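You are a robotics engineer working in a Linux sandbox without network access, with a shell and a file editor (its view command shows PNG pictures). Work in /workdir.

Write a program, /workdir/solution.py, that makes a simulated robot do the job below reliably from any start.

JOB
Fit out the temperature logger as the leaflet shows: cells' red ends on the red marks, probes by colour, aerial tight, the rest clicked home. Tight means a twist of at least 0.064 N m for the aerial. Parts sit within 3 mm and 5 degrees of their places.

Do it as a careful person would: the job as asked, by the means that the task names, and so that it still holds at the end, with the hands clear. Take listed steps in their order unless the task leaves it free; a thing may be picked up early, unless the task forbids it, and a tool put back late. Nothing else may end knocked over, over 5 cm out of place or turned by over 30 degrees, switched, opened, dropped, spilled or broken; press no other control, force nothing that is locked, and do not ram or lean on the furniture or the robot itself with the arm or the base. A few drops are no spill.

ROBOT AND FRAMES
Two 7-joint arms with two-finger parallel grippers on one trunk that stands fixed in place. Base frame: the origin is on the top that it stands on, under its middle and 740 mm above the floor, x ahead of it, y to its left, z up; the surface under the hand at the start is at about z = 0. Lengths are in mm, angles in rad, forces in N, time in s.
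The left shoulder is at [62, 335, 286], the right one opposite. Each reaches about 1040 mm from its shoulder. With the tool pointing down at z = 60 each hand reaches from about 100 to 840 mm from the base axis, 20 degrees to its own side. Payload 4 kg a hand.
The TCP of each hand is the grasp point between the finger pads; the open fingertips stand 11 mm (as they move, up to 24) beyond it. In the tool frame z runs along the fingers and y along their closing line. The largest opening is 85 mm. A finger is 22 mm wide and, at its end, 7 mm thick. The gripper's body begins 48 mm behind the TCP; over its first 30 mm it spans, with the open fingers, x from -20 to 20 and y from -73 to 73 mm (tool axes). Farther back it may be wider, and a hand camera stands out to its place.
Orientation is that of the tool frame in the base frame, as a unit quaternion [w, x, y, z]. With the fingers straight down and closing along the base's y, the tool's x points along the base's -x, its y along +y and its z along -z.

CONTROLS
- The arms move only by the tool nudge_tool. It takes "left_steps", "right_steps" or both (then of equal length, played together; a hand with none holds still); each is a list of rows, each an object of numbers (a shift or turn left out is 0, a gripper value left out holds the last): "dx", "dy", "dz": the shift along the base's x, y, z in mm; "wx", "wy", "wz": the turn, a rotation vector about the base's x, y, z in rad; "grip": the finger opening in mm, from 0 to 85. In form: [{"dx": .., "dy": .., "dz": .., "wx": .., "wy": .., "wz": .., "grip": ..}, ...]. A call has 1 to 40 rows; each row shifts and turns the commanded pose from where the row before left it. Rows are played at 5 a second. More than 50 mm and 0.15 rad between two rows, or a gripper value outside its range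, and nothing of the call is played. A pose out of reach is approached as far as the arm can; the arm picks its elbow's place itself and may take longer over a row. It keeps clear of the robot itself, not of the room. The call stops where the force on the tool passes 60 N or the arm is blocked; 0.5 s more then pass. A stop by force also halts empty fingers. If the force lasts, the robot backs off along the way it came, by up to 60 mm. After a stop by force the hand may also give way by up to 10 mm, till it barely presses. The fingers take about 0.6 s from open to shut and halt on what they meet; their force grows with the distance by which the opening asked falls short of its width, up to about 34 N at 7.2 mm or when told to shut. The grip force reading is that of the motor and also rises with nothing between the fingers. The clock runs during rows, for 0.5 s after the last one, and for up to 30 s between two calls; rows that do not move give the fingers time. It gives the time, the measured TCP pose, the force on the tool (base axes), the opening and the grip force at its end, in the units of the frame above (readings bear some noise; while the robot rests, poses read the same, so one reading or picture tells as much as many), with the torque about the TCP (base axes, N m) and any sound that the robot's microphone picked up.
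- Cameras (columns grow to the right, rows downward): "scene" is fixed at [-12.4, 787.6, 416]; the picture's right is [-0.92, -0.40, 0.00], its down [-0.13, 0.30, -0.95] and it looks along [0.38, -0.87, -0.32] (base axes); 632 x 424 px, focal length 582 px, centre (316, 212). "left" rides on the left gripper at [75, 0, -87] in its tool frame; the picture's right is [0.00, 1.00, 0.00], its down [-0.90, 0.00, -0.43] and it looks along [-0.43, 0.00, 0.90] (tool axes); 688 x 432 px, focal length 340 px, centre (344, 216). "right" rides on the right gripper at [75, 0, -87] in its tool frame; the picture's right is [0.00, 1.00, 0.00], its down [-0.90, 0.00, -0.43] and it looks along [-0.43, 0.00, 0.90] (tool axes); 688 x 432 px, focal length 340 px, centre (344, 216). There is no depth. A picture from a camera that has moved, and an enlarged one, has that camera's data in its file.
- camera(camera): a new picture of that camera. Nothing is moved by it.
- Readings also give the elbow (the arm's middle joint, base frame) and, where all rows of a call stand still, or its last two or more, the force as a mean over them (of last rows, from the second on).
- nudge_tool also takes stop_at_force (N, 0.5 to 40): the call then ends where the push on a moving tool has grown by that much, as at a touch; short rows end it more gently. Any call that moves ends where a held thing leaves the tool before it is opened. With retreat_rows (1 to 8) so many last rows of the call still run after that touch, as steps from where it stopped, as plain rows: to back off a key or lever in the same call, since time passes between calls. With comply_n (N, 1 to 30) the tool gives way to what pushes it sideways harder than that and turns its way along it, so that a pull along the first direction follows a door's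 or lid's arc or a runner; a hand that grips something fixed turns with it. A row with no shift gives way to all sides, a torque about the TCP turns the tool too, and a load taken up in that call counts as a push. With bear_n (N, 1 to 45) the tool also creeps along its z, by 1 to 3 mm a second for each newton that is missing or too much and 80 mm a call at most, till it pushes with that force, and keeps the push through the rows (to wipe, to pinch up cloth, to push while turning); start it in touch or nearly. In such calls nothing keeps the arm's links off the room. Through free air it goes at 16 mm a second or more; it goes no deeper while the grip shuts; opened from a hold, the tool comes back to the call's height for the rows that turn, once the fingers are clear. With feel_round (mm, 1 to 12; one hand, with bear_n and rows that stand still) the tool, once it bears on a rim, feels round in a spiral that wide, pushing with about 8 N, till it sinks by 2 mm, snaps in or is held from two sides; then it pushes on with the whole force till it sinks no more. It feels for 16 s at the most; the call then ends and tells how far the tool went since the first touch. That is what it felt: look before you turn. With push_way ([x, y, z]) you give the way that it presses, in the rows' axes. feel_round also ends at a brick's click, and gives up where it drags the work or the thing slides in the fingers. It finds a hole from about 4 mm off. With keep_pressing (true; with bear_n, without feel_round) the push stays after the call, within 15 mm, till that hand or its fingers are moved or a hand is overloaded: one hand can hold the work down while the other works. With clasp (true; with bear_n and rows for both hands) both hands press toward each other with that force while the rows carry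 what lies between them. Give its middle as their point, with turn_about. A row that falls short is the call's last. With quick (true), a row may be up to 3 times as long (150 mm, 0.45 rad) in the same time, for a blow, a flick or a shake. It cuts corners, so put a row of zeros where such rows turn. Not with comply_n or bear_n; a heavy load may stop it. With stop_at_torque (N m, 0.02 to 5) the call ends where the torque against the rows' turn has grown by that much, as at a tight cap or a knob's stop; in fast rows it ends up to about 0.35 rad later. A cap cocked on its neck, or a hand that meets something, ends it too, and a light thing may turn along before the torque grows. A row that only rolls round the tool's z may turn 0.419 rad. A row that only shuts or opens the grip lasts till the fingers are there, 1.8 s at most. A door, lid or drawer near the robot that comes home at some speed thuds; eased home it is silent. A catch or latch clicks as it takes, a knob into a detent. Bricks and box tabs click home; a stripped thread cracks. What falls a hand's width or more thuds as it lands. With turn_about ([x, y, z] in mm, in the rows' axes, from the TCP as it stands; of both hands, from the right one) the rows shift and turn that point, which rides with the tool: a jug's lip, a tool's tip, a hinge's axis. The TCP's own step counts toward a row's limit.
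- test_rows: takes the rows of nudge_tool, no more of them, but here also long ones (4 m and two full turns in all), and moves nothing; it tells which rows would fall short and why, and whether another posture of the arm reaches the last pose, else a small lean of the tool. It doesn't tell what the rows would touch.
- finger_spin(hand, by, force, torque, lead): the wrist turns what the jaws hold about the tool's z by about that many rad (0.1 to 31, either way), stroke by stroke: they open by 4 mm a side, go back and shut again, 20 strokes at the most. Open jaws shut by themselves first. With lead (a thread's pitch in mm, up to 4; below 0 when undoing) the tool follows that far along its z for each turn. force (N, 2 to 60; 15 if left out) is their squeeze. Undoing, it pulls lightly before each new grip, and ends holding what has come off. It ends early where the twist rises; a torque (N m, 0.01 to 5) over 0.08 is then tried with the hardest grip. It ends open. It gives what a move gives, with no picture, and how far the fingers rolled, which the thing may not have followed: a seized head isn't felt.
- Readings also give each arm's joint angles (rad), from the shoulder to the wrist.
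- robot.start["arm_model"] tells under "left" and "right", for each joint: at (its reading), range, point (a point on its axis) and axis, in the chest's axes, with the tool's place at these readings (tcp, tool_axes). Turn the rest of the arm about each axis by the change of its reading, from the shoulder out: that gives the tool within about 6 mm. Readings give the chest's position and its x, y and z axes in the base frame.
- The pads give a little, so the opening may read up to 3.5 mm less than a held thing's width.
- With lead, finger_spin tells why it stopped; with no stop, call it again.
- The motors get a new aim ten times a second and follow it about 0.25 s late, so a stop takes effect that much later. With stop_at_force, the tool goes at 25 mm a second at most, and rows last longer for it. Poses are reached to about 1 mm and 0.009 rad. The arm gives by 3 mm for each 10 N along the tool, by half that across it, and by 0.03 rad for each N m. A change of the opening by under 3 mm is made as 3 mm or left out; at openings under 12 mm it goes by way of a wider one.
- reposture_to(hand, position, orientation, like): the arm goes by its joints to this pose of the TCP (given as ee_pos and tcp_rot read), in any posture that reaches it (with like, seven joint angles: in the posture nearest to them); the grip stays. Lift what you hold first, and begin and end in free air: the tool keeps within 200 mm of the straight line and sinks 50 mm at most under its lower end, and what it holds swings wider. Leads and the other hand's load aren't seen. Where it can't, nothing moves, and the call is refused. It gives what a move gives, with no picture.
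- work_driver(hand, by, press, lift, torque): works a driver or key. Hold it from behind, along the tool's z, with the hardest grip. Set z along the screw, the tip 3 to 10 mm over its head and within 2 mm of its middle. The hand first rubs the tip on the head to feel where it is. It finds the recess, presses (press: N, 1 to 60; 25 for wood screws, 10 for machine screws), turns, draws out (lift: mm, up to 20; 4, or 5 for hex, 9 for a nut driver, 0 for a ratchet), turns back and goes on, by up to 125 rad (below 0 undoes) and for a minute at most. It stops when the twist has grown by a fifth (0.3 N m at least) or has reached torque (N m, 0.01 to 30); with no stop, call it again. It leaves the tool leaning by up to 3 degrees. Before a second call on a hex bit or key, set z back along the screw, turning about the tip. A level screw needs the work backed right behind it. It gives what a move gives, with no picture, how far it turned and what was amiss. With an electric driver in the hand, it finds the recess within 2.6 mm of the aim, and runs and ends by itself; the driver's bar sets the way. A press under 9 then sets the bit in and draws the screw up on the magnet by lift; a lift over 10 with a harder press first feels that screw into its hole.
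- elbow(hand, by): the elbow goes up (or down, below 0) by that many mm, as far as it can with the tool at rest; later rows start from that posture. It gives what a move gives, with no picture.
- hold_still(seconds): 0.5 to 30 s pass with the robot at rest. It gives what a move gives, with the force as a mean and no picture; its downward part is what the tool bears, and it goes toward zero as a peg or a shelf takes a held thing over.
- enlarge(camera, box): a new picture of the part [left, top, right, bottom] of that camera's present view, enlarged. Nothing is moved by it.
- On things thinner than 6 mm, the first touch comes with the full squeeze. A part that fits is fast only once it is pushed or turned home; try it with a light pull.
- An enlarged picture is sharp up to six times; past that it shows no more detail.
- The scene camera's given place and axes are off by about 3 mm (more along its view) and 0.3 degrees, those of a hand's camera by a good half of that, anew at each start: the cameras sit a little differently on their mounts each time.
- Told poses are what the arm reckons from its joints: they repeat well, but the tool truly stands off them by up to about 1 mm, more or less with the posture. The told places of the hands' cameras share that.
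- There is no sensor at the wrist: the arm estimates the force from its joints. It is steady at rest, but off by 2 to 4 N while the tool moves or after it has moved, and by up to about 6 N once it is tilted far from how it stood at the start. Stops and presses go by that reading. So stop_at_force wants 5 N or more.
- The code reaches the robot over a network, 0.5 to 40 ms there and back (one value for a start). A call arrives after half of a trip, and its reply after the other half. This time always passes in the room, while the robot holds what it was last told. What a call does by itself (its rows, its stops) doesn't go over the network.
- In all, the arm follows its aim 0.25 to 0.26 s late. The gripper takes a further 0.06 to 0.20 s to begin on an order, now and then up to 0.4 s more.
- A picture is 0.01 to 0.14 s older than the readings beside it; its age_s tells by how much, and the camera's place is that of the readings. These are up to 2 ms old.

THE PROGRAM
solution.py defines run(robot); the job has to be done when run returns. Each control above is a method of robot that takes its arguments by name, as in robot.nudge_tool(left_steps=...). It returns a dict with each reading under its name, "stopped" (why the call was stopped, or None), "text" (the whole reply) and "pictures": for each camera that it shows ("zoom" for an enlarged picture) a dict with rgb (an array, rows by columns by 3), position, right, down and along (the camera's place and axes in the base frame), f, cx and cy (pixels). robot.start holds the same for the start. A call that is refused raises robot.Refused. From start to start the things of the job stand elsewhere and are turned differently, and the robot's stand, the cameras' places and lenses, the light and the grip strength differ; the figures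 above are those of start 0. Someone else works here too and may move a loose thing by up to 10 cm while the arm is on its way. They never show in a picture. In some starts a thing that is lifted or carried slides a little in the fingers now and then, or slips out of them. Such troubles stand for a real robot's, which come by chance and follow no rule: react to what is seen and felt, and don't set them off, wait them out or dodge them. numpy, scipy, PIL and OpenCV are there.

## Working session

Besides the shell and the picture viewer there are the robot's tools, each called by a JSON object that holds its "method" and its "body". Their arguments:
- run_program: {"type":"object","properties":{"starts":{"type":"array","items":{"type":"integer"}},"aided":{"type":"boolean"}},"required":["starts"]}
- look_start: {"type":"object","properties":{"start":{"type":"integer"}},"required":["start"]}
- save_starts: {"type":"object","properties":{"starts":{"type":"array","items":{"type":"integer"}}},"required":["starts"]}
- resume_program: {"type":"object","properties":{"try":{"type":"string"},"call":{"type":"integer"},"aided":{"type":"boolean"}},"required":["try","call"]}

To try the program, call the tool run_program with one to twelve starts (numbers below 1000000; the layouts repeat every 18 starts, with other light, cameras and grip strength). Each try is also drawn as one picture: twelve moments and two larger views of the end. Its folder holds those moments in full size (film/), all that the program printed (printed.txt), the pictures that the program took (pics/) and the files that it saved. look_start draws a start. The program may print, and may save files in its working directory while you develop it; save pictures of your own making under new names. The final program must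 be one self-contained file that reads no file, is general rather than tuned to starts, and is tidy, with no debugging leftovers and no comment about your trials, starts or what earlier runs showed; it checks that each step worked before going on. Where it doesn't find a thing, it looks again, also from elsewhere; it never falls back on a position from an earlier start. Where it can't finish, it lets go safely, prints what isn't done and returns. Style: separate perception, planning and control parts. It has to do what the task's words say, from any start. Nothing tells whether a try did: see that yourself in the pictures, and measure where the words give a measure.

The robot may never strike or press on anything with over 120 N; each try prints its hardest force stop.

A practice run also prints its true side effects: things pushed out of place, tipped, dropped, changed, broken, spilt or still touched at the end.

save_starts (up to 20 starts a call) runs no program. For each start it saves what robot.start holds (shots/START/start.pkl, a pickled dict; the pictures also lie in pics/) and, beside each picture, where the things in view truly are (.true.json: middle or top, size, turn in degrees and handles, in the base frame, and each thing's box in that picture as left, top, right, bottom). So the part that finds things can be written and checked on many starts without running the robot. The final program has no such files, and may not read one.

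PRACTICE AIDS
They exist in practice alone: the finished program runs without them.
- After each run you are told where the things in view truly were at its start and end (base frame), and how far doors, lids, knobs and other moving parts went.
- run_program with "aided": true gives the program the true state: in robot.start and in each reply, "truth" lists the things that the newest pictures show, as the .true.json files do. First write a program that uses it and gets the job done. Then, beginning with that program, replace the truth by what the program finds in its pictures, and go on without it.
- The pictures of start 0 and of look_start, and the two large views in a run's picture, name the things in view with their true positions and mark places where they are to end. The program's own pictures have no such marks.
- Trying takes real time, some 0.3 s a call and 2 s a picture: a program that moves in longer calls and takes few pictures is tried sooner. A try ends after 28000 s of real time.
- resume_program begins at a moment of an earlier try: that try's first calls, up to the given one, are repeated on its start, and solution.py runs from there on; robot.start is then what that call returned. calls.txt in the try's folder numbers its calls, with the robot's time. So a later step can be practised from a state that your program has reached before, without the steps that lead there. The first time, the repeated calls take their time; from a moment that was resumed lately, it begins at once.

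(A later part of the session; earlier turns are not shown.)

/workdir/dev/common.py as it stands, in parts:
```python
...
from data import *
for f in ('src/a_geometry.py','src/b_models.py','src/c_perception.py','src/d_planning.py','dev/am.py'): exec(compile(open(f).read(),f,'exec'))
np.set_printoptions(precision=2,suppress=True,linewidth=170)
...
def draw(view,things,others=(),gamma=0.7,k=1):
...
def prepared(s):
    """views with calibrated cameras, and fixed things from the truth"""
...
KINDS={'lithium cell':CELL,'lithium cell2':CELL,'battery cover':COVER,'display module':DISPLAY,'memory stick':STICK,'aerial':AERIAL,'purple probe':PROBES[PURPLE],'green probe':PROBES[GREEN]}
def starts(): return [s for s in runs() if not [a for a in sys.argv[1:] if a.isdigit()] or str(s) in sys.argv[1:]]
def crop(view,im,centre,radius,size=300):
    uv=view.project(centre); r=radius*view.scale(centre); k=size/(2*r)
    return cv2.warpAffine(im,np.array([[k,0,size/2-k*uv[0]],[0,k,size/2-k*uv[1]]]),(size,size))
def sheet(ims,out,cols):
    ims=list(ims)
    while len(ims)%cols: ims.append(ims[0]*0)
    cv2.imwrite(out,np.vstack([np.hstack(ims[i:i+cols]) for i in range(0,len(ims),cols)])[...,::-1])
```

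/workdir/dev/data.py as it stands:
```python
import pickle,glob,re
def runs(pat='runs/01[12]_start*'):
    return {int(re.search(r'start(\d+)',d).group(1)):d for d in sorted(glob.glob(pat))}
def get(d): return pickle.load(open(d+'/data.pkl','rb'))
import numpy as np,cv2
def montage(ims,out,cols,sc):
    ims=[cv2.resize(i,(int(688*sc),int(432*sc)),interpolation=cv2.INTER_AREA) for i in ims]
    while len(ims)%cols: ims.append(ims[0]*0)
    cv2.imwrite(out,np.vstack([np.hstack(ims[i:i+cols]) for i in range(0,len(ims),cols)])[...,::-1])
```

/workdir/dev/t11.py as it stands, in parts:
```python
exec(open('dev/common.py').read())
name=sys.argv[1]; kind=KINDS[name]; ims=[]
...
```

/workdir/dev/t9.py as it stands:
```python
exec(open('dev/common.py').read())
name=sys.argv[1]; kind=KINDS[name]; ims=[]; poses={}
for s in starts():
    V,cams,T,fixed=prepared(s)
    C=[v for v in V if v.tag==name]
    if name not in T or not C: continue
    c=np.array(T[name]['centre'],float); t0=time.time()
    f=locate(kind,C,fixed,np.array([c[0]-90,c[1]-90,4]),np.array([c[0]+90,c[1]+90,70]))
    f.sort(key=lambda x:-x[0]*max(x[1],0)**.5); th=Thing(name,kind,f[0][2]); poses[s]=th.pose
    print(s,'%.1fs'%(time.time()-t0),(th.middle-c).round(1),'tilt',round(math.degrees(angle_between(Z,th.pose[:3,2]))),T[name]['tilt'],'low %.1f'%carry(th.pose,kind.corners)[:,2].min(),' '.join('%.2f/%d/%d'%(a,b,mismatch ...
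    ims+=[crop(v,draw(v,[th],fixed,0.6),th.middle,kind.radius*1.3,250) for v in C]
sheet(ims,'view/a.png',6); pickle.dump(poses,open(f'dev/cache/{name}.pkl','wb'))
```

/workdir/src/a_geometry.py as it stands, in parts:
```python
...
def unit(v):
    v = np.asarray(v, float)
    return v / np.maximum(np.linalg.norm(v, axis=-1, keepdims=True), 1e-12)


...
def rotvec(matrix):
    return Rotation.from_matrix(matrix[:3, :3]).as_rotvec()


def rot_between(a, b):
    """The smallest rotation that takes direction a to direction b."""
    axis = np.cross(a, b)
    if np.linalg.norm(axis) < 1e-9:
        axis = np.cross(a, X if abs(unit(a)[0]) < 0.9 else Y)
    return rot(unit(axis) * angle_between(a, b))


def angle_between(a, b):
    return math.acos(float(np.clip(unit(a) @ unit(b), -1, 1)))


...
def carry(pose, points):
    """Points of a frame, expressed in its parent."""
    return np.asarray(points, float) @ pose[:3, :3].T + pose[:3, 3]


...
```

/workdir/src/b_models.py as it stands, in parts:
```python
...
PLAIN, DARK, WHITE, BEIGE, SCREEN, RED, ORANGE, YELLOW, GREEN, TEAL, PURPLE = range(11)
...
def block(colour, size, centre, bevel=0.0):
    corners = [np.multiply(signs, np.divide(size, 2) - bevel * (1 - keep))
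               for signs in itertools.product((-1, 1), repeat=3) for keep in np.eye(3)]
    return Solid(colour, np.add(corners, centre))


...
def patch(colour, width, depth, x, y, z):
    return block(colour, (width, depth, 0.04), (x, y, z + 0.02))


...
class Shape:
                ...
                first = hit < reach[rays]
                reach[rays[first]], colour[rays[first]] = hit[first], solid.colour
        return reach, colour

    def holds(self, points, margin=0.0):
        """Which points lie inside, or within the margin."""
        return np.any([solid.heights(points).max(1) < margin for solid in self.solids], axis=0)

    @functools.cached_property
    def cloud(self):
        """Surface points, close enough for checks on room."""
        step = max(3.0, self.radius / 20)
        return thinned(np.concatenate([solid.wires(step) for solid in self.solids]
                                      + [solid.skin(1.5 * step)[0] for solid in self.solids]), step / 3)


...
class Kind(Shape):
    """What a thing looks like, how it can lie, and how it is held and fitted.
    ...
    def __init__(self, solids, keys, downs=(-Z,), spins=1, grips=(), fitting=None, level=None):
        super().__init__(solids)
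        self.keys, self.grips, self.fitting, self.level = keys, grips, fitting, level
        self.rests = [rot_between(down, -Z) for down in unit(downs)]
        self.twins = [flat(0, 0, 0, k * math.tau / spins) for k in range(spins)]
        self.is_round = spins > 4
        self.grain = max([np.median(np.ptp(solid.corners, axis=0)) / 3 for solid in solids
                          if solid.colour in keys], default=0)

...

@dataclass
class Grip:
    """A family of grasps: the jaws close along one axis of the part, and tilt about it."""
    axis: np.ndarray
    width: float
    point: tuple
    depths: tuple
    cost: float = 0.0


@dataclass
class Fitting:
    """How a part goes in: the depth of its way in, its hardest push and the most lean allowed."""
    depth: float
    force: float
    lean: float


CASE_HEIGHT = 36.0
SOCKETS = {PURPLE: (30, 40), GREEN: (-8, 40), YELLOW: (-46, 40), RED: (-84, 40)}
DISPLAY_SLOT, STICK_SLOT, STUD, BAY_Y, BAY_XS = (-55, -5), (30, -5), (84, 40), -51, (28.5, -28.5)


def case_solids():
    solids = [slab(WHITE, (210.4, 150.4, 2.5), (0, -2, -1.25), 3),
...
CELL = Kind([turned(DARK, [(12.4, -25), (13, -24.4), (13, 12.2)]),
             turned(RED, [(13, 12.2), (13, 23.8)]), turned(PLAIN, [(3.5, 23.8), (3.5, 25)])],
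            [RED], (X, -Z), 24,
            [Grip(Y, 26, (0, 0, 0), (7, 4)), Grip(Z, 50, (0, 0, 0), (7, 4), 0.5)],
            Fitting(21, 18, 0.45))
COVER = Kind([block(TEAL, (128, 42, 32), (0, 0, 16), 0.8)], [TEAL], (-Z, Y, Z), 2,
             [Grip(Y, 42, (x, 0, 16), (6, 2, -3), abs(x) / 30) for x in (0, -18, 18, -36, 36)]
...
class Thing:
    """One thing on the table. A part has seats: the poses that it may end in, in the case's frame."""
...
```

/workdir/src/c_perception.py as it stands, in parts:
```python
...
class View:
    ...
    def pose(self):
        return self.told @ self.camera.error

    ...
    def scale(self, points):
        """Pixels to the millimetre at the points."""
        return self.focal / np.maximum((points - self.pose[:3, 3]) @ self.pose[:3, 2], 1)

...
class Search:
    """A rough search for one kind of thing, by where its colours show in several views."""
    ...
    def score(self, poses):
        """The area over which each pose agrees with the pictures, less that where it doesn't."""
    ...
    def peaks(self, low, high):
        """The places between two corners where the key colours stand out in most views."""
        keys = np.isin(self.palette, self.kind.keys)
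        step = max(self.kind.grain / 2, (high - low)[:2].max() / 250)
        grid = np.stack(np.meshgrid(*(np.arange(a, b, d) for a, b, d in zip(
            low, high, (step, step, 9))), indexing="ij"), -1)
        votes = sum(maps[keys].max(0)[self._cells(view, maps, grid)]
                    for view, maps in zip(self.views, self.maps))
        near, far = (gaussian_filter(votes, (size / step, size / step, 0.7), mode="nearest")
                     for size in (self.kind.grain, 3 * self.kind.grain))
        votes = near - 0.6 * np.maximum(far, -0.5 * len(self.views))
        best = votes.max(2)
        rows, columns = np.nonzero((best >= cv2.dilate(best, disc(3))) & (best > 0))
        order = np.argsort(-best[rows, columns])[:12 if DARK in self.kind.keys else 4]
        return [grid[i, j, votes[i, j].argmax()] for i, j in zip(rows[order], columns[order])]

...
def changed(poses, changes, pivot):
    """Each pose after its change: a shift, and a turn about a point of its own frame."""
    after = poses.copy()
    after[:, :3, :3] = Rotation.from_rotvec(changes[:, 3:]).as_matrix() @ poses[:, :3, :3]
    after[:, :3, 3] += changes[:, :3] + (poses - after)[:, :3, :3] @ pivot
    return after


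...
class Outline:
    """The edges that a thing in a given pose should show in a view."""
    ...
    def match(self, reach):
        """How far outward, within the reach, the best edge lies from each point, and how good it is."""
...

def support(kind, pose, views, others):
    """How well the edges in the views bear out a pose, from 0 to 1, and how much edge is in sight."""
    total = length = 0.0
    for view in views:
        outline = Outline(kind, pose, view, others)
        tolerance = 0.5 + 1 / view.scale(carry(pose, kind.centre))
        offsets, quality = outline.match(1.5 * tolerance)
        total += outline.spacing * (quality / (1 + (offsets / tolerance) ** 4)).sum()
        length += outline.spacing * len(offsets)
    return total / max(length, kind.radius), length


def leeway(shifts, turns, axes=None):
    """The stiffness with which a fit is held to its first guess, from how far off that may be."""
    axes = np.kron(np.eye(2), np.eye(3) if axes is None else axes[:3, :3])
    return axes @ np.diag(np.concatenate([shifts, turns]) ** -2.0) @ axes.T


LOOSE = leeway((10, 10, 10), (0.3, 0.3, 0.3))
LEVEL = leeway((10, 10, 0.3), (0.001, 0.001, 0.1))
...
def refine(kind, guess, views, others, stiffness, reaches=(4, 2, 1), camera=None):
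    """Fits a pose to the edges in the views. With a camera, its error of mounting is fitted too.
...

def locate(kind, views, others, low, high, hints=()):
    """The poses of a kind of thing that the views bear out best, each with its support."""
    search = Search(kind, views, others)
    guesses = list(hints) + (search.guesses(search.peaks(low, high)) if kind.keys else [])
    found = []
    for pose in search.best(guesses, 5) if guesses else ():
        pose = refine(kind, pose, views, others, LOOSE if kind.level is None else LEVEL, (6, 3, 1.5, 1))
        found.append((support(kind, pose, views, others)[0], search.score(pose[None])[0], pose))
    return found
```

```bash
cd /workdir && python3 dev/t9.py 'memory stick'
```

```text
18 0.4s [-0.2 -0.1 -1.1] tilt 90 90 low 8.8 0.54/1028/0 0.45/961/27 0.42/1024/68 0.43/949/17
19 0.3s [-0.4  0.8  1.2] tilt 100 90 low -3.4 0.48/1060/0 0.41/607/24 0.39/581/62 0.32/795/60
20 0.4s [-0.8  0.7 -0.8] tilt 92 90 low -1.9 0.46/960/0 0.44/951/1 0.37/1022/67 0.38/941/29
21 0.4s [ 1.3 -1.  -1.3] tilt 106 105 low -0.7 0.51/975/0 0.40/923/64 0.32/896/29 0.29/800/61
22 0.4s [-0.7 -0.  -1.5] tilt 91 90 low -1.9 0.59/1173/0 0.51/1196/64 0.49/1216/64 0.47/857/21
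23 0.3s [ 0.4 -0.7 -2. ] tilt 91 90 low 7.1 0.59/1168/0 0.54/1112/64 0.53/1103/64 0.49/1151/18
24 0.4s [ 0.3 -0.3 -1.3] tilt 91 90 low -2.5 0.62/1209/0 0.51/1188/64 0.50/826/15 0.39/980/68
25 0.3s [-0.5 -0.2 -1. ] tilt 106 105 low -0.5 0.65/1197/0 0.54/1173/64 0.52/1112/16 0.45/664/19
26 0.3s [-0.   2.5 -0.6] tilt 90 90 low -3.2 0.43/1095/0 0.41/1090/25 0.37/911/61 0.38/645/64
27 0.4s [-0.8 -0.9 -0.6] tilt 91 90 low -1.2 0.60/1071/0 0.53/1007/63 0.46/842/19 0.47/759/64
28 0.4s [-1.4 -0.4 -0.9] tilt 91 90 low -1.4 0.55/1053/0 0.47/1013/64 0.38/1006/30 0.38/809/67
29 0.4s [ 0.5  0.1 -0.3] tilt 71 72 low -1.2 0.61/1074/0 0.50/1101/61 0.50/1100/61 0.50/633/19
30 0.3s [-0.9  0.6 -1.5] tilt 91 90 low -2.9 0.52/1089/0 0.53/1007/26 0.48/1227/65 0.45/1027/67
31 0.2s [-2.4  2.4 -4.7] tilt 75 90 low -11.1 0.52/188/0 0.46/88/56 0.48/0/67 0.55/0/40
32 0.3s [ 0.  -1.1 -1. ] tilt 91 90 low -1.1 0.51/628/0 0.51/617/0 0.44/568/64 0.37/617/64
33 0.3s [-0.1 -0.4 -1.6] tilt 91 90 low 7.0 0.64/1158/0 0.63/1166/3 0.52/1161/65 0.43/1137/66
34 0.3s [ 0.1 -0.7 -1.5] tilt 1 0 low 10.9 0.69/778/0 0.55/765/3 0.45/746/65 0.31/468/21
35 0.3s [ 0.3  0.  -1.1] tilt 90 90 low 7.1 0.52/1195/0 0.52/1197/0 0.46/1037/24 0.43/1146/64
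```

View /workdir/view/a.png

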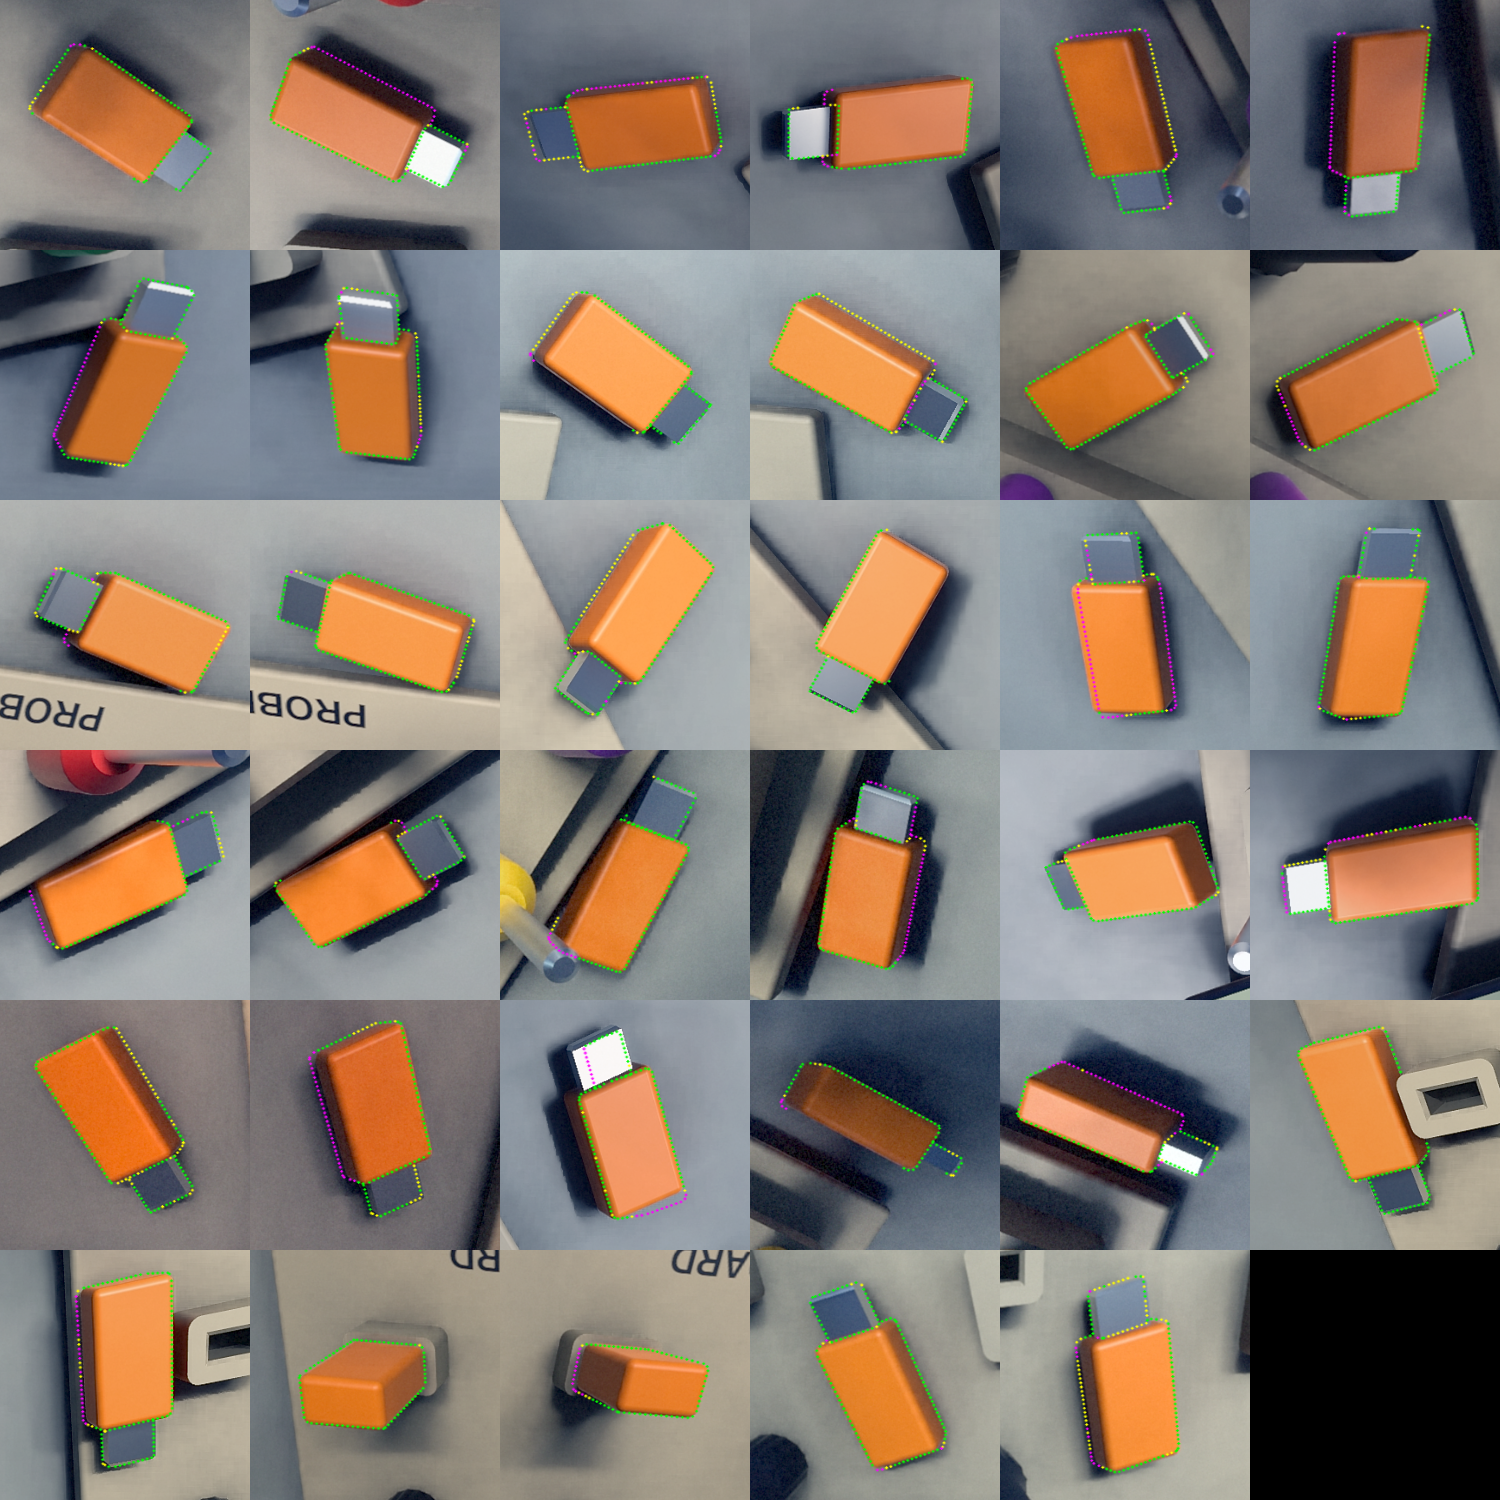

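```bash
cd /workdir && for n in 'lithium cell' 'lithium cell2' 'battery cover' 'purple probe' 'aerial'; do echo $n; python3 dev/t9.py "$n" | cut -c1-100; cp view/a.png "view/a_${n// /_}.png"; done
```

```text
lithium cell
18 0.3s [0.2 0.1 0.1] tilt 90 12 low -0.1 0.54/1088/0 0.01/6/117 0.00/0/151 0.00/0/107
19 0.2s [-59.  -86.5   2.4] tilt 80 56 low -1.7 0.00/0/0 0.00/0/111 0.00/0/95 0.00/0/12
20 0.2s [ 0.7  0.9 -1.4] tilt 90 0 low 8.5 0.56/776/0 0.00/0/143 0.00/0/121 0.00/0/140
21 0.3s [ 0.8  0.2 -0.8] tilt 90 0 low 9.0 0.62/885/0 0.43/72/96 0.00/0/119 0.00/0/127
22 0.3s [-0.8 -4.9 -0.4] tilt 82 45 low -3.5 0.31/1138/0 0.23/273/139 0.27/157/95 0.16/192/100
23 0.3s [-0.2 -0.6 -0.7] tilt 91 0 low 9.0 0.62/1146/0 0.52/275/161 0.36/312/165 0.41/177/150
24 0.2s [-1.1 -0.8 -0.8] tilt 90 0 low 9.0 0.61/901/0 0.00/0/85 0.00/0/97 0.00/0/107
25 0.2s [-0.1 -0.8 -0.5] tilt 90 123 low -0.6 0.56/1232/0 0.14/13/124 0.19/-32/158 0.00/0/169
26 0.2s [ 0.4  0.4 -1.8] tilt 90 0 low 8.0 0.59/888/0 0.00/0/93 0.00/0/135 0.00/0/107
27 0.3s [-0.4 -1.2 -1. ] tilt 90 0 low 8.8 0.55/970/0 0.46/321/95 0.48/146/142 0.42/139/141
28 0.2s [-1.   0.3 -0.5] tilt 90 9 low -0.7 0.60/662/0 0.00/0/110 0.00/0/89 0.00/0/125
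29 0.2s [ 0.   0.1 -1.3] tilt 90 0 low 8.6 0.60/1136/0 0.35/323/109 0.00/0/102 0.00/0/101
30 0.3s [ -5.7 -63.1  -0.8] tilt 91 0 low 8.9 0.56/924/0 0.59/683/109 0.31/81/96 0.29/80/95
31 0.2s [ 0.3 -0.6 -1.1] tilt 90 180 low -1.2 0.54/872/0 0.00/0/116 0.00/0/113 0.00/0/109
32 0.2s [ 0.8 -2.9 -4.3] tilt 92 0 low 5.0 0.41/943/0 0.00/0/91 0.00/0/95 0.00/0/94
33 0.2s [-1.4 -0.9 -0.6] tilt 90 0 low 9.2 0.62/1061/0 0.00/0/89 0.00/0/93 0.00/0/91
34 0.3s [-0.7  0.7 -1.4] tilt 89 0 low 8.3 0.57/698/0 0.40/150/97 0.00/0/85 0.00/0/92
35 0.2s [ 1.1  0.4 -1.3] tilt 91 0 low 8.4 0.61/1024/0 0.00/0/97 0.00/0/137 0.00/0/99
lithium cell2
18 0.3s [ 0.3 -1.5 -5.8] tilt 93 0 low 2.8 0.36/1072/0 0.00/0/91 0.00/0/96 0.00/0/94
19 0.3s [ 0.2  0.4 -0.6] tilt 89 80 low 8.9 0.54/915/0 0.43/289/96 0.00/0/112 0.00/0/129
20 0.2s [-44.2  90.5  -8.8] tilt 80 0 low -2.9 0.00/0/0 0.00/0/22 0.00/0/204 0.00/0/18
21 0.3s [-0.1  0.1 -0.6] tilt 90 11 low 9.3 0.63/1054/0 0.37/265/106 0.00/0/116 0.00/0/112
22 0.2s [-1.6 -0.2 -0.9] tilt 89 0 low 8.8 0.62/844/0 0.00/0/125 0.00/0/126 0.00/0/124
23 0.4s [ 0.3 -1.2 -0.9] tilt 90 0 low 8.9 0.63/1079/0 0.10/-587/119 0.00/0/130 0.00/0/114
24 0.2s [-44.2  90.5  -8.8] tilt 80 0 low -2.9 0.00/0/0 0.00/0/198 0.00/0/12 0.00/0/200
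25 0.3s [-0.4 -0.2 -0.8] tilt 90 0 low 9.0 0.51/899/0 0.21/19/132 0.00/0/152 0.00/0/165
26 0.3s [ 1.1  0.7 -1.6] tilt 90 86 low -1.9 0.61/953/0 0.61/896/0 0.00/0/162 0.00/0/156
27 0.3s [ 58.2  68.4 -13.2] tilt 90 0 low -3.3 0.57/594/0 0.29/59/247 0.29/33/75 0.06/34/48
28 0.3s [-1.5  0.1 -0.8] tilt 90 0 low 9.1 0.64/1094/0 0.39/-168/97 0.00/0/117 0.00/0/98
29 0.3s [ 0.7  2.4 -5. ] tilt 90 0 low 5.0 0.39/1113/0 0.13/57/158 0.08/28/111 0.00/0/178
30 0.3s [-0.5  0.2 -1. ] tilt 90 112 low 8.8 0.55/1079/0 0.58/641/108 0.31/185/121 0.31/109/109
31 0.3s [ 0.7 -0.9 -1. ] tilt 90 0 low 9.0 0.60/1103/0 0.00/0/175 0.00/0/173 0.00/0/160
32 0.2s [ 0.9 -1.5 -1. ] tilt 90 73 low -1.2 0.55/1098/0 0.00/0/138 0.00/0/125 0.00/0/149
33 0.2s [-1.3 -1.  -0.6] tilt 90 0 low 9.4 0.58/1057/0 0.00/0/148 0.00/0/151 0.00/0/156
34 0.2s [ 4.9  0.9 -3. ] tilt 84 0 low 4.7 0.19/730/0 0.00/0/107 0.00/0/162 0.00/0/146
35 0.3s [ 1. -0. -1.] tilt 89 151 low -1.5 0.49/194/0 0.39/92/96 0.00/0/117 0.00/0/146
battery cover
18 0.3s [ 0.2  0.6 -1.8] tilt 175 4 low 8.3 0.62/11105/0 0.61/11186/151 0.45/10689/90 0.45/9599/166
19 0.3s [-4.5  3.6  7.8] tilt 102 4 low 8.0 0.54/9631/0 0.53/9197/151 0.40/7766/93 0.33/6236/79
20 0.3s [ 0.3  1.1 -0.7] tilt 170 10 low -0.0 0.73/11423/0 0.64/7477/61 0.59/8593/154 0.53/8265/19
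21 0.3s [ 0.2 -0.2 -0.7] tilt 179 0 low 8.8 0.63/9696/0 0.50/10395/62 0.46/10647/86 0.47/9898/153
22 0.3s [-0.8 -0.9 -1.6] tilt 176 4 low 9.0 0.70/11140/0 0.70/10585/151 0.52/8944/12 0.47/9882/92
23 0.3s [-0.3 -0.1 -2.3] tilt 5 4 low 8.1 0.60/10821/0 0.52/9281/159 0.49/9046/100 0.46/8987/78
24 0.3s [-0.7 -0.3 -1.4] tilt 167 15 low -0.8 0.70/11472/0 0.69/11639/151 0.49/11040/95 0.49/10977/6
25 0.3s [-0.3 -0.6 -2. ] tilt 169 15 low -0.7 0.72/11485/0 0.46/10856/78 0.46/8720/164 0.46/7998/171
26 0.3s [ 1.7  1.3 -0.7] tilt 12 12 low -0.5 0.68/11678/0 0.50/10592/65 0.51/9785/161 0.51/9511/160
27 0.3s [-0.7 -1.4 -0.9] tilt 1 0 low 8.4 0.72/10854/0 0.56/10526/160 0.49/10446/59 0.45/7958/98
28 0.3s [-1.4  0.5 -1.3] tilt 5 4 low 8.5 0.67/10191/0 0.67/10192/0 0.46/10742/97 0.46/10190/99
29 0.3s [ 0.7  1.3 -1.1] tilt 0 0 low 8.6 0.62/10437/0 0.62/10451/151 0.52/10824/68 0.50/10944/92
30 0.3s [-1.3  0.9 -0.7] tilt 1 0 low 9.0 0.74/10914/0 0.74/10700/151 0.45/9870/94 0.47/8638/96
31 0.3s [ 1.1 -1.5 -1.1] tilt 1 0 low 8.5 0.72/10943/0 0.52/10956/61 0.47/10022/91 0.45/8900/165
32 0.3s [ 2.   2.7 -2.1] tilt 4 15 low 1.2 0.44/11332/0 0.43/9560/151 0.42/9357/75 0.43/8485/97
33 0.3s [-0.7 -1.3 -1.2] tilt 5 4 low 8.7 0.68/10744/0 0.45/9934/66 0.44/9977/94 0.43/7537/100
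34 0.3s [-6.6 11.1 -9.1] tilt 94 4 low -3.3 0.44/8903/0 0.37/7876/97 0.34/8100/92 0.31/6966/168
35 0.3s [-0.6 -1.4  5.5] tilt 101 4 low 5.9 0.58/11438/0 0.59/10263/89 0.48/11343/153 0.41/9495/75
purple probe
18 0.3s [ 0.8 -0.4  1.3] tilt 0 0 low 13.3 0.55/400/0 0.24/232/57 0.19/129/74 0.17/87/70
19 0.4s [0.6 1.  0.8] tilt 0 0 low 12.8 0.57/442/0 0.21/167/79 0.17/111/70 0.23/55/80
20 0.3s [-0.2  0.3  0.6] tilt 0 0 low 12.6 0.49/339/0 0.16/185/51 0.18/67/53 0.19/-6/73
21 0.3s [ 1.2 -0.7  0.5] tilt 0 0 low 12.5 0.55/423/0 0.22/290/49 0.22/280/65 0.17/195/81
22 0.3s [-1.5 -0.5 -0.7] tilt 3 0 low 11.3 0.39/418/0 0.18/268/57 0.21/105/68 0.19/64/72
23 0.3s [-0.4 -0.2  0.7] tilt 0 0 low 12.7 0.54/381/0 0.18/283/49 0.19/239/60 0.15/250/71
24 0.2s [0.2 0.2 0.6] tilt 0 0 low 12.6 0.57/466/0 0.23/221/65 0.18/303/62 0.19/220/76
25 0.2s [-0.9 -2.1 -0.2] tilt 4 0 low 11.7 0.46/449/0 0.21/493/59 0.20/177/61 0.21/123/44
26 0.2s [0.  2.8 0.5] tilt 1 0 low 12.4 0.49/446/0 0.21/286/65 0.19/273/76 0.18/128/72
27 0.2s [-0.2 -0.6  0.4] tilt 0 0 low 12.4 0.55/427/0 0.22/293/63 0.20/192/60 0.19/185/73
28 0.2s [-1.3 -0.1  0.6] tilt 0 0 low 12.6 0.57/463/0 0.22/348/61 0.21/199/66 0.21/161/63
29 0.3s [0.  0.4 0.9] tilt 0 0 low 12.9 0.58/395/0 0.22/105/66 0.16/179/77 0.14/155/75
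30 0.3s [-1.   0.5  1.1] tilt 0 0 low 13.1 0.52/313/0 0.19/338/61 0.18/116/65 0.20/41/56
31 0.2s [ 0.4 -1.1  2.2] tilt 2 0 low 14.2 0.43/258/0 0.16/127/44 0.16/22/65 0.00/0/140
32 0.3s [ 0.6 -0.8  1. ] tilt 7 0 low 13.0 0.31/286/0 0.24/213/60 0.21/63/71 0.18/80/69
33 0.3s [-0.5 -0.1  0.8] tilt 0 0 low 12.8 0.57/475/0 0.23/183/68 0.12/159/71 0.24/34/82
34 0.3s [0.2 0.1 0.7] tilt 0 0 low 12.7 0.56/481/0 0.21/354/69 0.21/140/82 0.21/91/75
35 0.3s [-0.5 -0.4  0.6] tilt 0 0 low 12.6 0.51/433/0 0.21/241/62 0.17/189/73 0.13/157/81
aerial
18 0.2s [-0.   0.1  1.3] tilt 0 0 low 11.8 0.75/520/0 0.35/163/185 0.31/158/178 0.27/153/159
19 0.3s [0.3 0.3 1.7] tilt 0 0 low 12.2 0.82/584/0 0.32/262/90 0.24/219/83 0.21/114/153
20 0.3s [-1.3  1.2  1.7] tilt 0 0 low 12.2 0.77/559/0 0.27/254/115 0.28/113/184 0.23/47/175
21 0.3s [ 0.7 -0.4  1.6] tilt 0 0 low 12.1 0.77/586/0 0.00/0/104 0.00/0/79 0.00/0/142
22 0.3s [-1.1  0.2  1.3] tilt 0 0 low 11.8 0.76/575/0 0.00/0/128 0.00/0/177 0.00/0/175
23 0.4s [ 0.5 -0.2  0.8] tilt 0 0 low 11.3 0.73/587/0 0.21/50/86 0.24/-317/142 0.27/0/179
24 0.3s [-0.1  0.2  1.5] tilt 0 0 low 12.0 0.80/571/0 0.41/223/162 0.36/264/181 0.35/70/159
25 0.2s [-0.7  0.1  2.2] tilt 0 0 low 12.7 0.80/565/0 0.18/110/105 0.07/25/157 0.25/-32/121
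26 0.2s [0.  2.2 2.2] tilt 0 0 low 12.6 0.74/566/0 0.38/47/137 0.28/-14/135 0.00/0/147
27 0.2s [-0.6 -0.8  2. ] tilt 0 0 low 12.5 0.77/588/0 0.17/-59/179 0.00/0/136 0.00/0/180
28 0.2s [-1.2 -0.1  1.3] tilt 0 0 low 11.8 0.79/566/0 0.14/72/97 0.23/13/51 0.05/-1/162
29 0.2s [0.8 0.3 1.5] tilt 0 0 low 12.0 0.75/530/0 0.32/160/96 0.03/-11/160 0.06/-324/119
30 0.2s [-0.8  0.5  1.4] tilt 0 0 low 11.9 0.80/591/0 0.16/130/105 0.28/12/187 0.19/-154/111
31 0.3s [-0.6 -1.4  1.7] tilt 0 0 low 12.1 0.69/565/0 0.25/449/112 0.10/435/146 0.16/119/134
32 0.2s [-0.1 -0.3  1.6] tilt 0 0 low 12.1 0.75/529/0 0.29/355/96 0.23/368/156 0.35/115/89
33 0.3s [-0.2  0.   1.9] tilt 0 0 low 12.4 0.76/508/0 0.31/214/126 0.21/195/131 0.29/88/140
34 0.2s [-0.3  0.2  1.4] tilt 0 0 low 11.8 0.80/553/0 0.24/332/102 0.25/56/141 0.00/0/147
35 0.2s [-0.3 -0.5  1.6] tilt 0 0 low 12.1 0.77/586/0 0.00/0/86 0.00/0/146 0.00/0/153
```

```bash
cd /workdir && python3 - <<'EOF'
import cv2,numpy as np
n=['cover_u','cover_s','cell_h0','cover_h','disp_h','stick_h','aer_h','probe_h','probe_b','aer_b','aer_a','aer_d']
ims=[cv2.resize((255*(cv2.imread(f'runs/009_start0/{k}.png')/255.)**0.6).astype(np.uint8),None,fx=.72,fy=.72,interpolation=cv2.INTER_AREA) for k in n]
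cv2.imwrite('view/a.png',np.vstack([np.hstack(ims[i:i+3]) for i in range(0,12,3)]))
EOF
```

```text
(no output)
```

View /workdir/view/a.png

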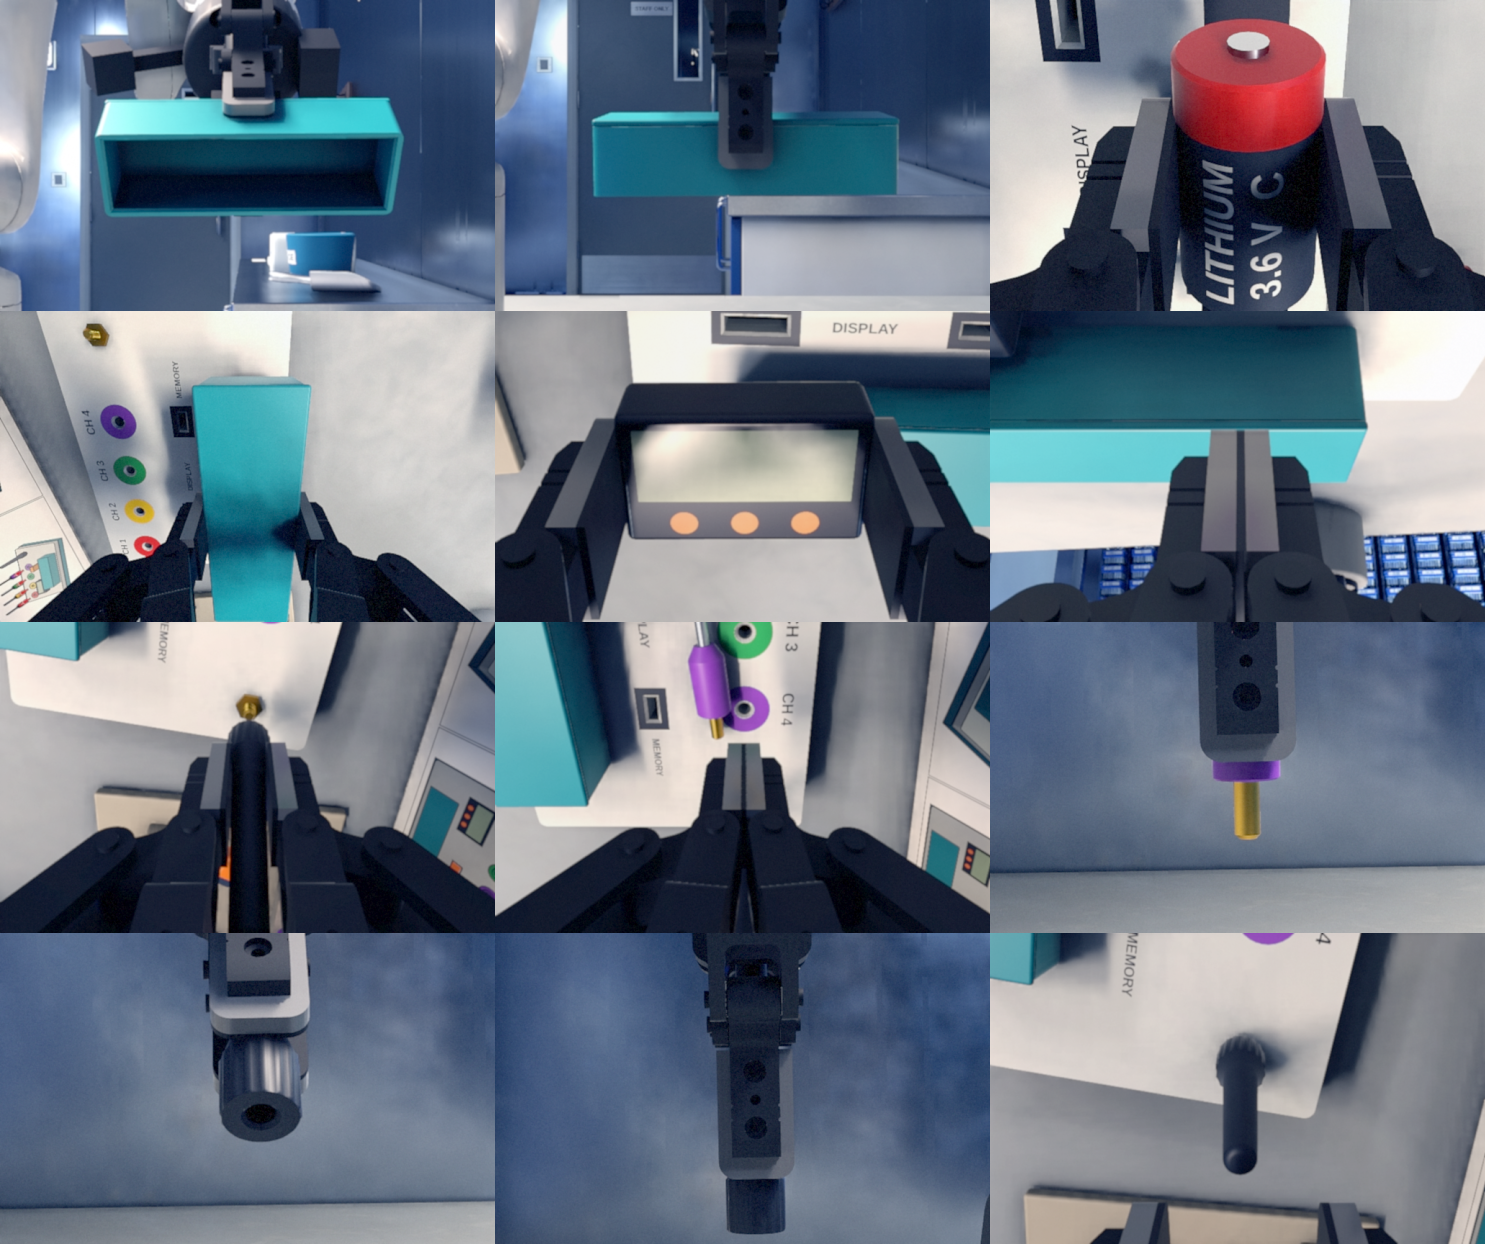

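```bash
cd /workdir && python3 - <<'EOF'
s=open('src/c_perception.py').read()
a=s.index('def support'); b=s.index('def leeway')
s=s[:a]+'''@dataclass
class Sighting:
    """A pose with its support: how well the edges in sight bear it out, and how long they are."""
    pose: np.ndarray
    support: float
    length: float

    @property
    def merit(self):
        return (self.support - 0.2) * self.length


def judge(kind, pose, views, others):
    total = length = 0.0
    for view in views:
        outline = Outline(kind, pose, view, others)
        tolerance = 0.5 + 1 / view.scale(carry(pose, kind.centre))
        offsets, quality = outline.match(1.5 * tolerance)
        total += outline.spacing * (quality / (1 + (offsets / tolerance) ** 4)).sum()
        length += outline.spacing * len(offsets)
    return Sighting(pose, total / max(length, 2 * kind.radius), length)


'''+s[b:]
a=s.index('def locate')
s=s[:a]+'''def lookalikes(kind, pose):
    """Poses that are easily taken for this one: turned about the main body, or higher or lower."""
    turns = [axis * k * math.pi / 2 for axis in (X, Y, Z) for k in (1, 2, 3)]
    changes = [(0, 0, 0, *pose[:3, :3] @ turn) for turn in turns
               if kind.level is None or turn[2]]
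    if kind.level is None:
        changes += [(0, 0, dz, 0, 0, 0) for dz in (-4, 4, 8)]
        changes.append((0, 0, 0, *rotvec(rot_between(pose[:3, :3] @ kind.underside(pose), -Z))))
    return changed(np.array([pose] * len(changes)), np.array(changes), kind.solids[0].centre)


def locate(kind, views, others, low, high, hints=()):
    """The sighting of a kind of thing that the views bear out best, or None."""
    def fitted(pose):
        stiffness = LOOSE if kind.level is None else LEVEL
        return judge(kind, refine(kind, pose, views, others, stiffness, (6, 3, 1.5, 1)), views, others)

    def worth(sighting):
        return max(sighting.merit, 0) * max(search.score(sighting.pose[None])[0], 0) ** 0.25

    search = Search(kind, views, others)
    guesses = list(hints) + (search.guesses(search.peaks(low, high)) if kind.keys else [])
    best = max(map(fitted, search.best(guesses, 5)), key=worth, default=None) if guesses else None
    for _ in range(3 if best else 0):
        poses = lookalikes(kind, best.pose)
        scores = search.score(np.array([best.pose, *poses]))
        rival = max(map(fitted, poses[scores[1:] > 0.5 * scores[0]]), key=worth, default=best)
        if worth(rival) < 1.01 * worth(best) + 1e-9:
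            break
        best = rival
    return best
'''
s=s.replace("& (best > 0))","& (best > -0.4 * len(self.views)))")
open('src/c_perception.py','w').write(s)
s=open('src/b_models.py').read()
s=s.replace("CASE_HEIGHT = 36.0","CASE_HEIGHT = 37.0")
s=s.replace('''        self.rests = [rot_between(down, -Z) for down in unit(downs)]
''','''        self.downs = unit(downs)
        self.rests = [rot_between(down, -Z) for down in self.downs]
''')
s=s.replace('''    @functools.cached_property
    def flecks(self):''','''    def underside(self, pose):
        """Of the directions that can point down at rest, the one that does so most in the pose."""
        downs = np.concatenate([carry(twin, self.downs) for twin in self.twins])
        return downs[(downs @ pose[2, :3]).argmin()]

    @functools.cached_property
    def flecks(self):''')
s=s.replace("COVER = Kind([block(TEAL, (128, 42, 32), (0, 0, 16), 0.8)], [TEAL], (-Z, Y, Z), 2,","COVER = Kind([block(TEAL, (128, 42, 32), (0, 0, 16), 0.8), patch(PLAIN, 122, 36, 0, 0, -0.04)],\n             [TEAL], (-Z, Y, Z), 2,")
open('src/b_models.py','w').write(s)
EOF
rm dev/cache/cal*; cat > dev/t9.py <<'EOF'
exec(open('dev/common.py').read())
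for name in [a for a in sys.argv[1:] if not a.isdigit()]:
  kind=KINDS[name]; ims=[]; poses={}; E=[]; print(name); t0=time.time()
  for s in starts():
    V,cams,T,fixed=prepared(s)
    C=[v for v in V if v.tag==name]
    if name not in T or not C: continue
    c=np.array(T[name]['centre'],float)
    f=locate(kind,C,fixed,np.array([c[0]-60,c[1]-60,4]),np.array([c[0]+60,c[1]+60,70]))
    if f is None: print(s,'none'); continue
    th=Thing(name,kind,f.pose); poses[s]=th.pose; e=th.middle-c; tilt=math.degrees(angle_between(Z,th.pose[:3,2]))
    if np.abs(e).max()>2.5 or abs(tilt-(90 if kind is CELL else T[name]['tilt']))>4: print(' ',s,e.round(1),'tilt',round(tilt),T[name]['tilt'],'low %.1f'%carry(th.pose,kind.corners)[:,2].min(),'%.2f'%f.support)
    else: E.append([*e,f.support])
    ims+=[crop(v,draw(v,[th],fixed,0.6),th.middle,kind.radius*1.3,250) for v in C]
  E=np.array(E); print('  mean',E.mean(0),'sd',E.std(0),'min support %.2f'%E[:,3].min(),'%.0fs'%(time.time()-t0))
  sheet(ims,f'view/a_{name.replace(" ","_")}.png',6); pickle.dump(poses,open(f'dev/cache/{name}.pkl','wb'))
EOF
python3 dev/t9.py 'lithium cell' 'lithium cell2' 'battery cover' 'purple probe' 'green probe' 'aerial' 'display module' 'memory stick'
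```

```text
lithium cell
  22 [-3.3 -1.1  2.7] tilt 96 45 low 0.4 0.46
  mean [-0.11 -0.12  0.14  0.6 ] sd [0.71 0.66 0.49 0.03] min support 0.55 37s
lithium cell2
  18 [ 1.3 -1.8 -6.4] tilt 90 0 low 3.5 0.43
  mean [-0.17 -0.17  0.06  0.6 ] sd [0.85 0.67 0.37 0.05] min support 0.49 19s
battery cover
  19 [-4.5  3.6  8.8] tilt 102 4 low 9.0 0.40
  mean [-0.03 -0.15 -0.16  0.67] sd [0.84 0.96 0.42 0.07] min support 0.44 15s
purple probe
  31 [-17.9  -3.3  13.9] tilt 44 0 low 36.3 0.23
  mean [-0.11  0.01  1.71  0.55] sd [0.6  0.79 0.39 0.02] min support 0.49 17s
green probe
  mean [-0.09  0.07  1.73  0.58] sd [0.6  0.77 0.33 0.03] min support 0.51 17s
aerial
  19 [0.3 0.3 2.7] tilt 0 0 low 13.2 0.83
  24 [0.  0.1 2.6] tilt 0 0 low 13.1 0.80
  25 [-0.6  0.   3.1] tilt 0 0 low 13.6 0.81
  26 [0.1 2.1 3. ] tilt 0 0 low 13.4 0.78
  27 [-0.5 -0.7  3. ] tilt 0 0 low 13.4 0.80
  29 [1.1 0.4 2.9] tilt 0 0 low 13.3 0.76
  31 [-0.7 -1.4  2.8] tilt 0 0 low 13.3 0.71
  32 [-0.1 -0.3  2.8] tilt 0 0 low 13.3 0.77
  33 [ 0.1 -0.3  2.6] tilt 0 0 low 13.1 0.80
  mean [-0.35  0.1   2.24  0.78] sd [0.65 0.47 0.24 0.02] min support 0.72 15s
display module
  20 [30.  66.4 27.4] tilt 87 29 low 29.6 0.14
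  35 [ 61.7 -55.8  43.4] tilt 80 29 low 37.4 0.00
  mean [ 0.09 -0.09 -0.1   0.71] sd [0.56 0.78 0.43 0.06] min support 0.55 10s
memory stick
  19 [-0.3  0.8  2.3] tilt 100 90 low -2.6 0.49
  31 [-1.6 13.6 -7.6] tilt 69 90 low -12.9 0.54
  mean [-0.18 -0.1  -0.08  0.58] sd [0.66 0.78 0.43 0.06] min support 0.45 12s
```

```bash
cd /workdir && python3 - <<'EOF'
import cv2,numpy as np
def tile(f,s): 
    im=cv2.imread(f'view/a_{f}.png'); k=2*(s-18); r,c=divmod(k,6); return im[r*250:r*250+250,c*250:c*250+500]
rows=[[tile('lithium_cell',22),tile('lithium_cell2',18),tile('battery_cover',19)],[tile('aerial',19),tile('aerial',24),tile('battery_cover',32)],[tile('purple_probe',19),tile('purple_probe',24),tile('memory_stick',19)]]
cv2.imwrite('view/a.png',np.vstack([np.hstack(r) for r in rows]))
EOF
```

```text
(no output)
```

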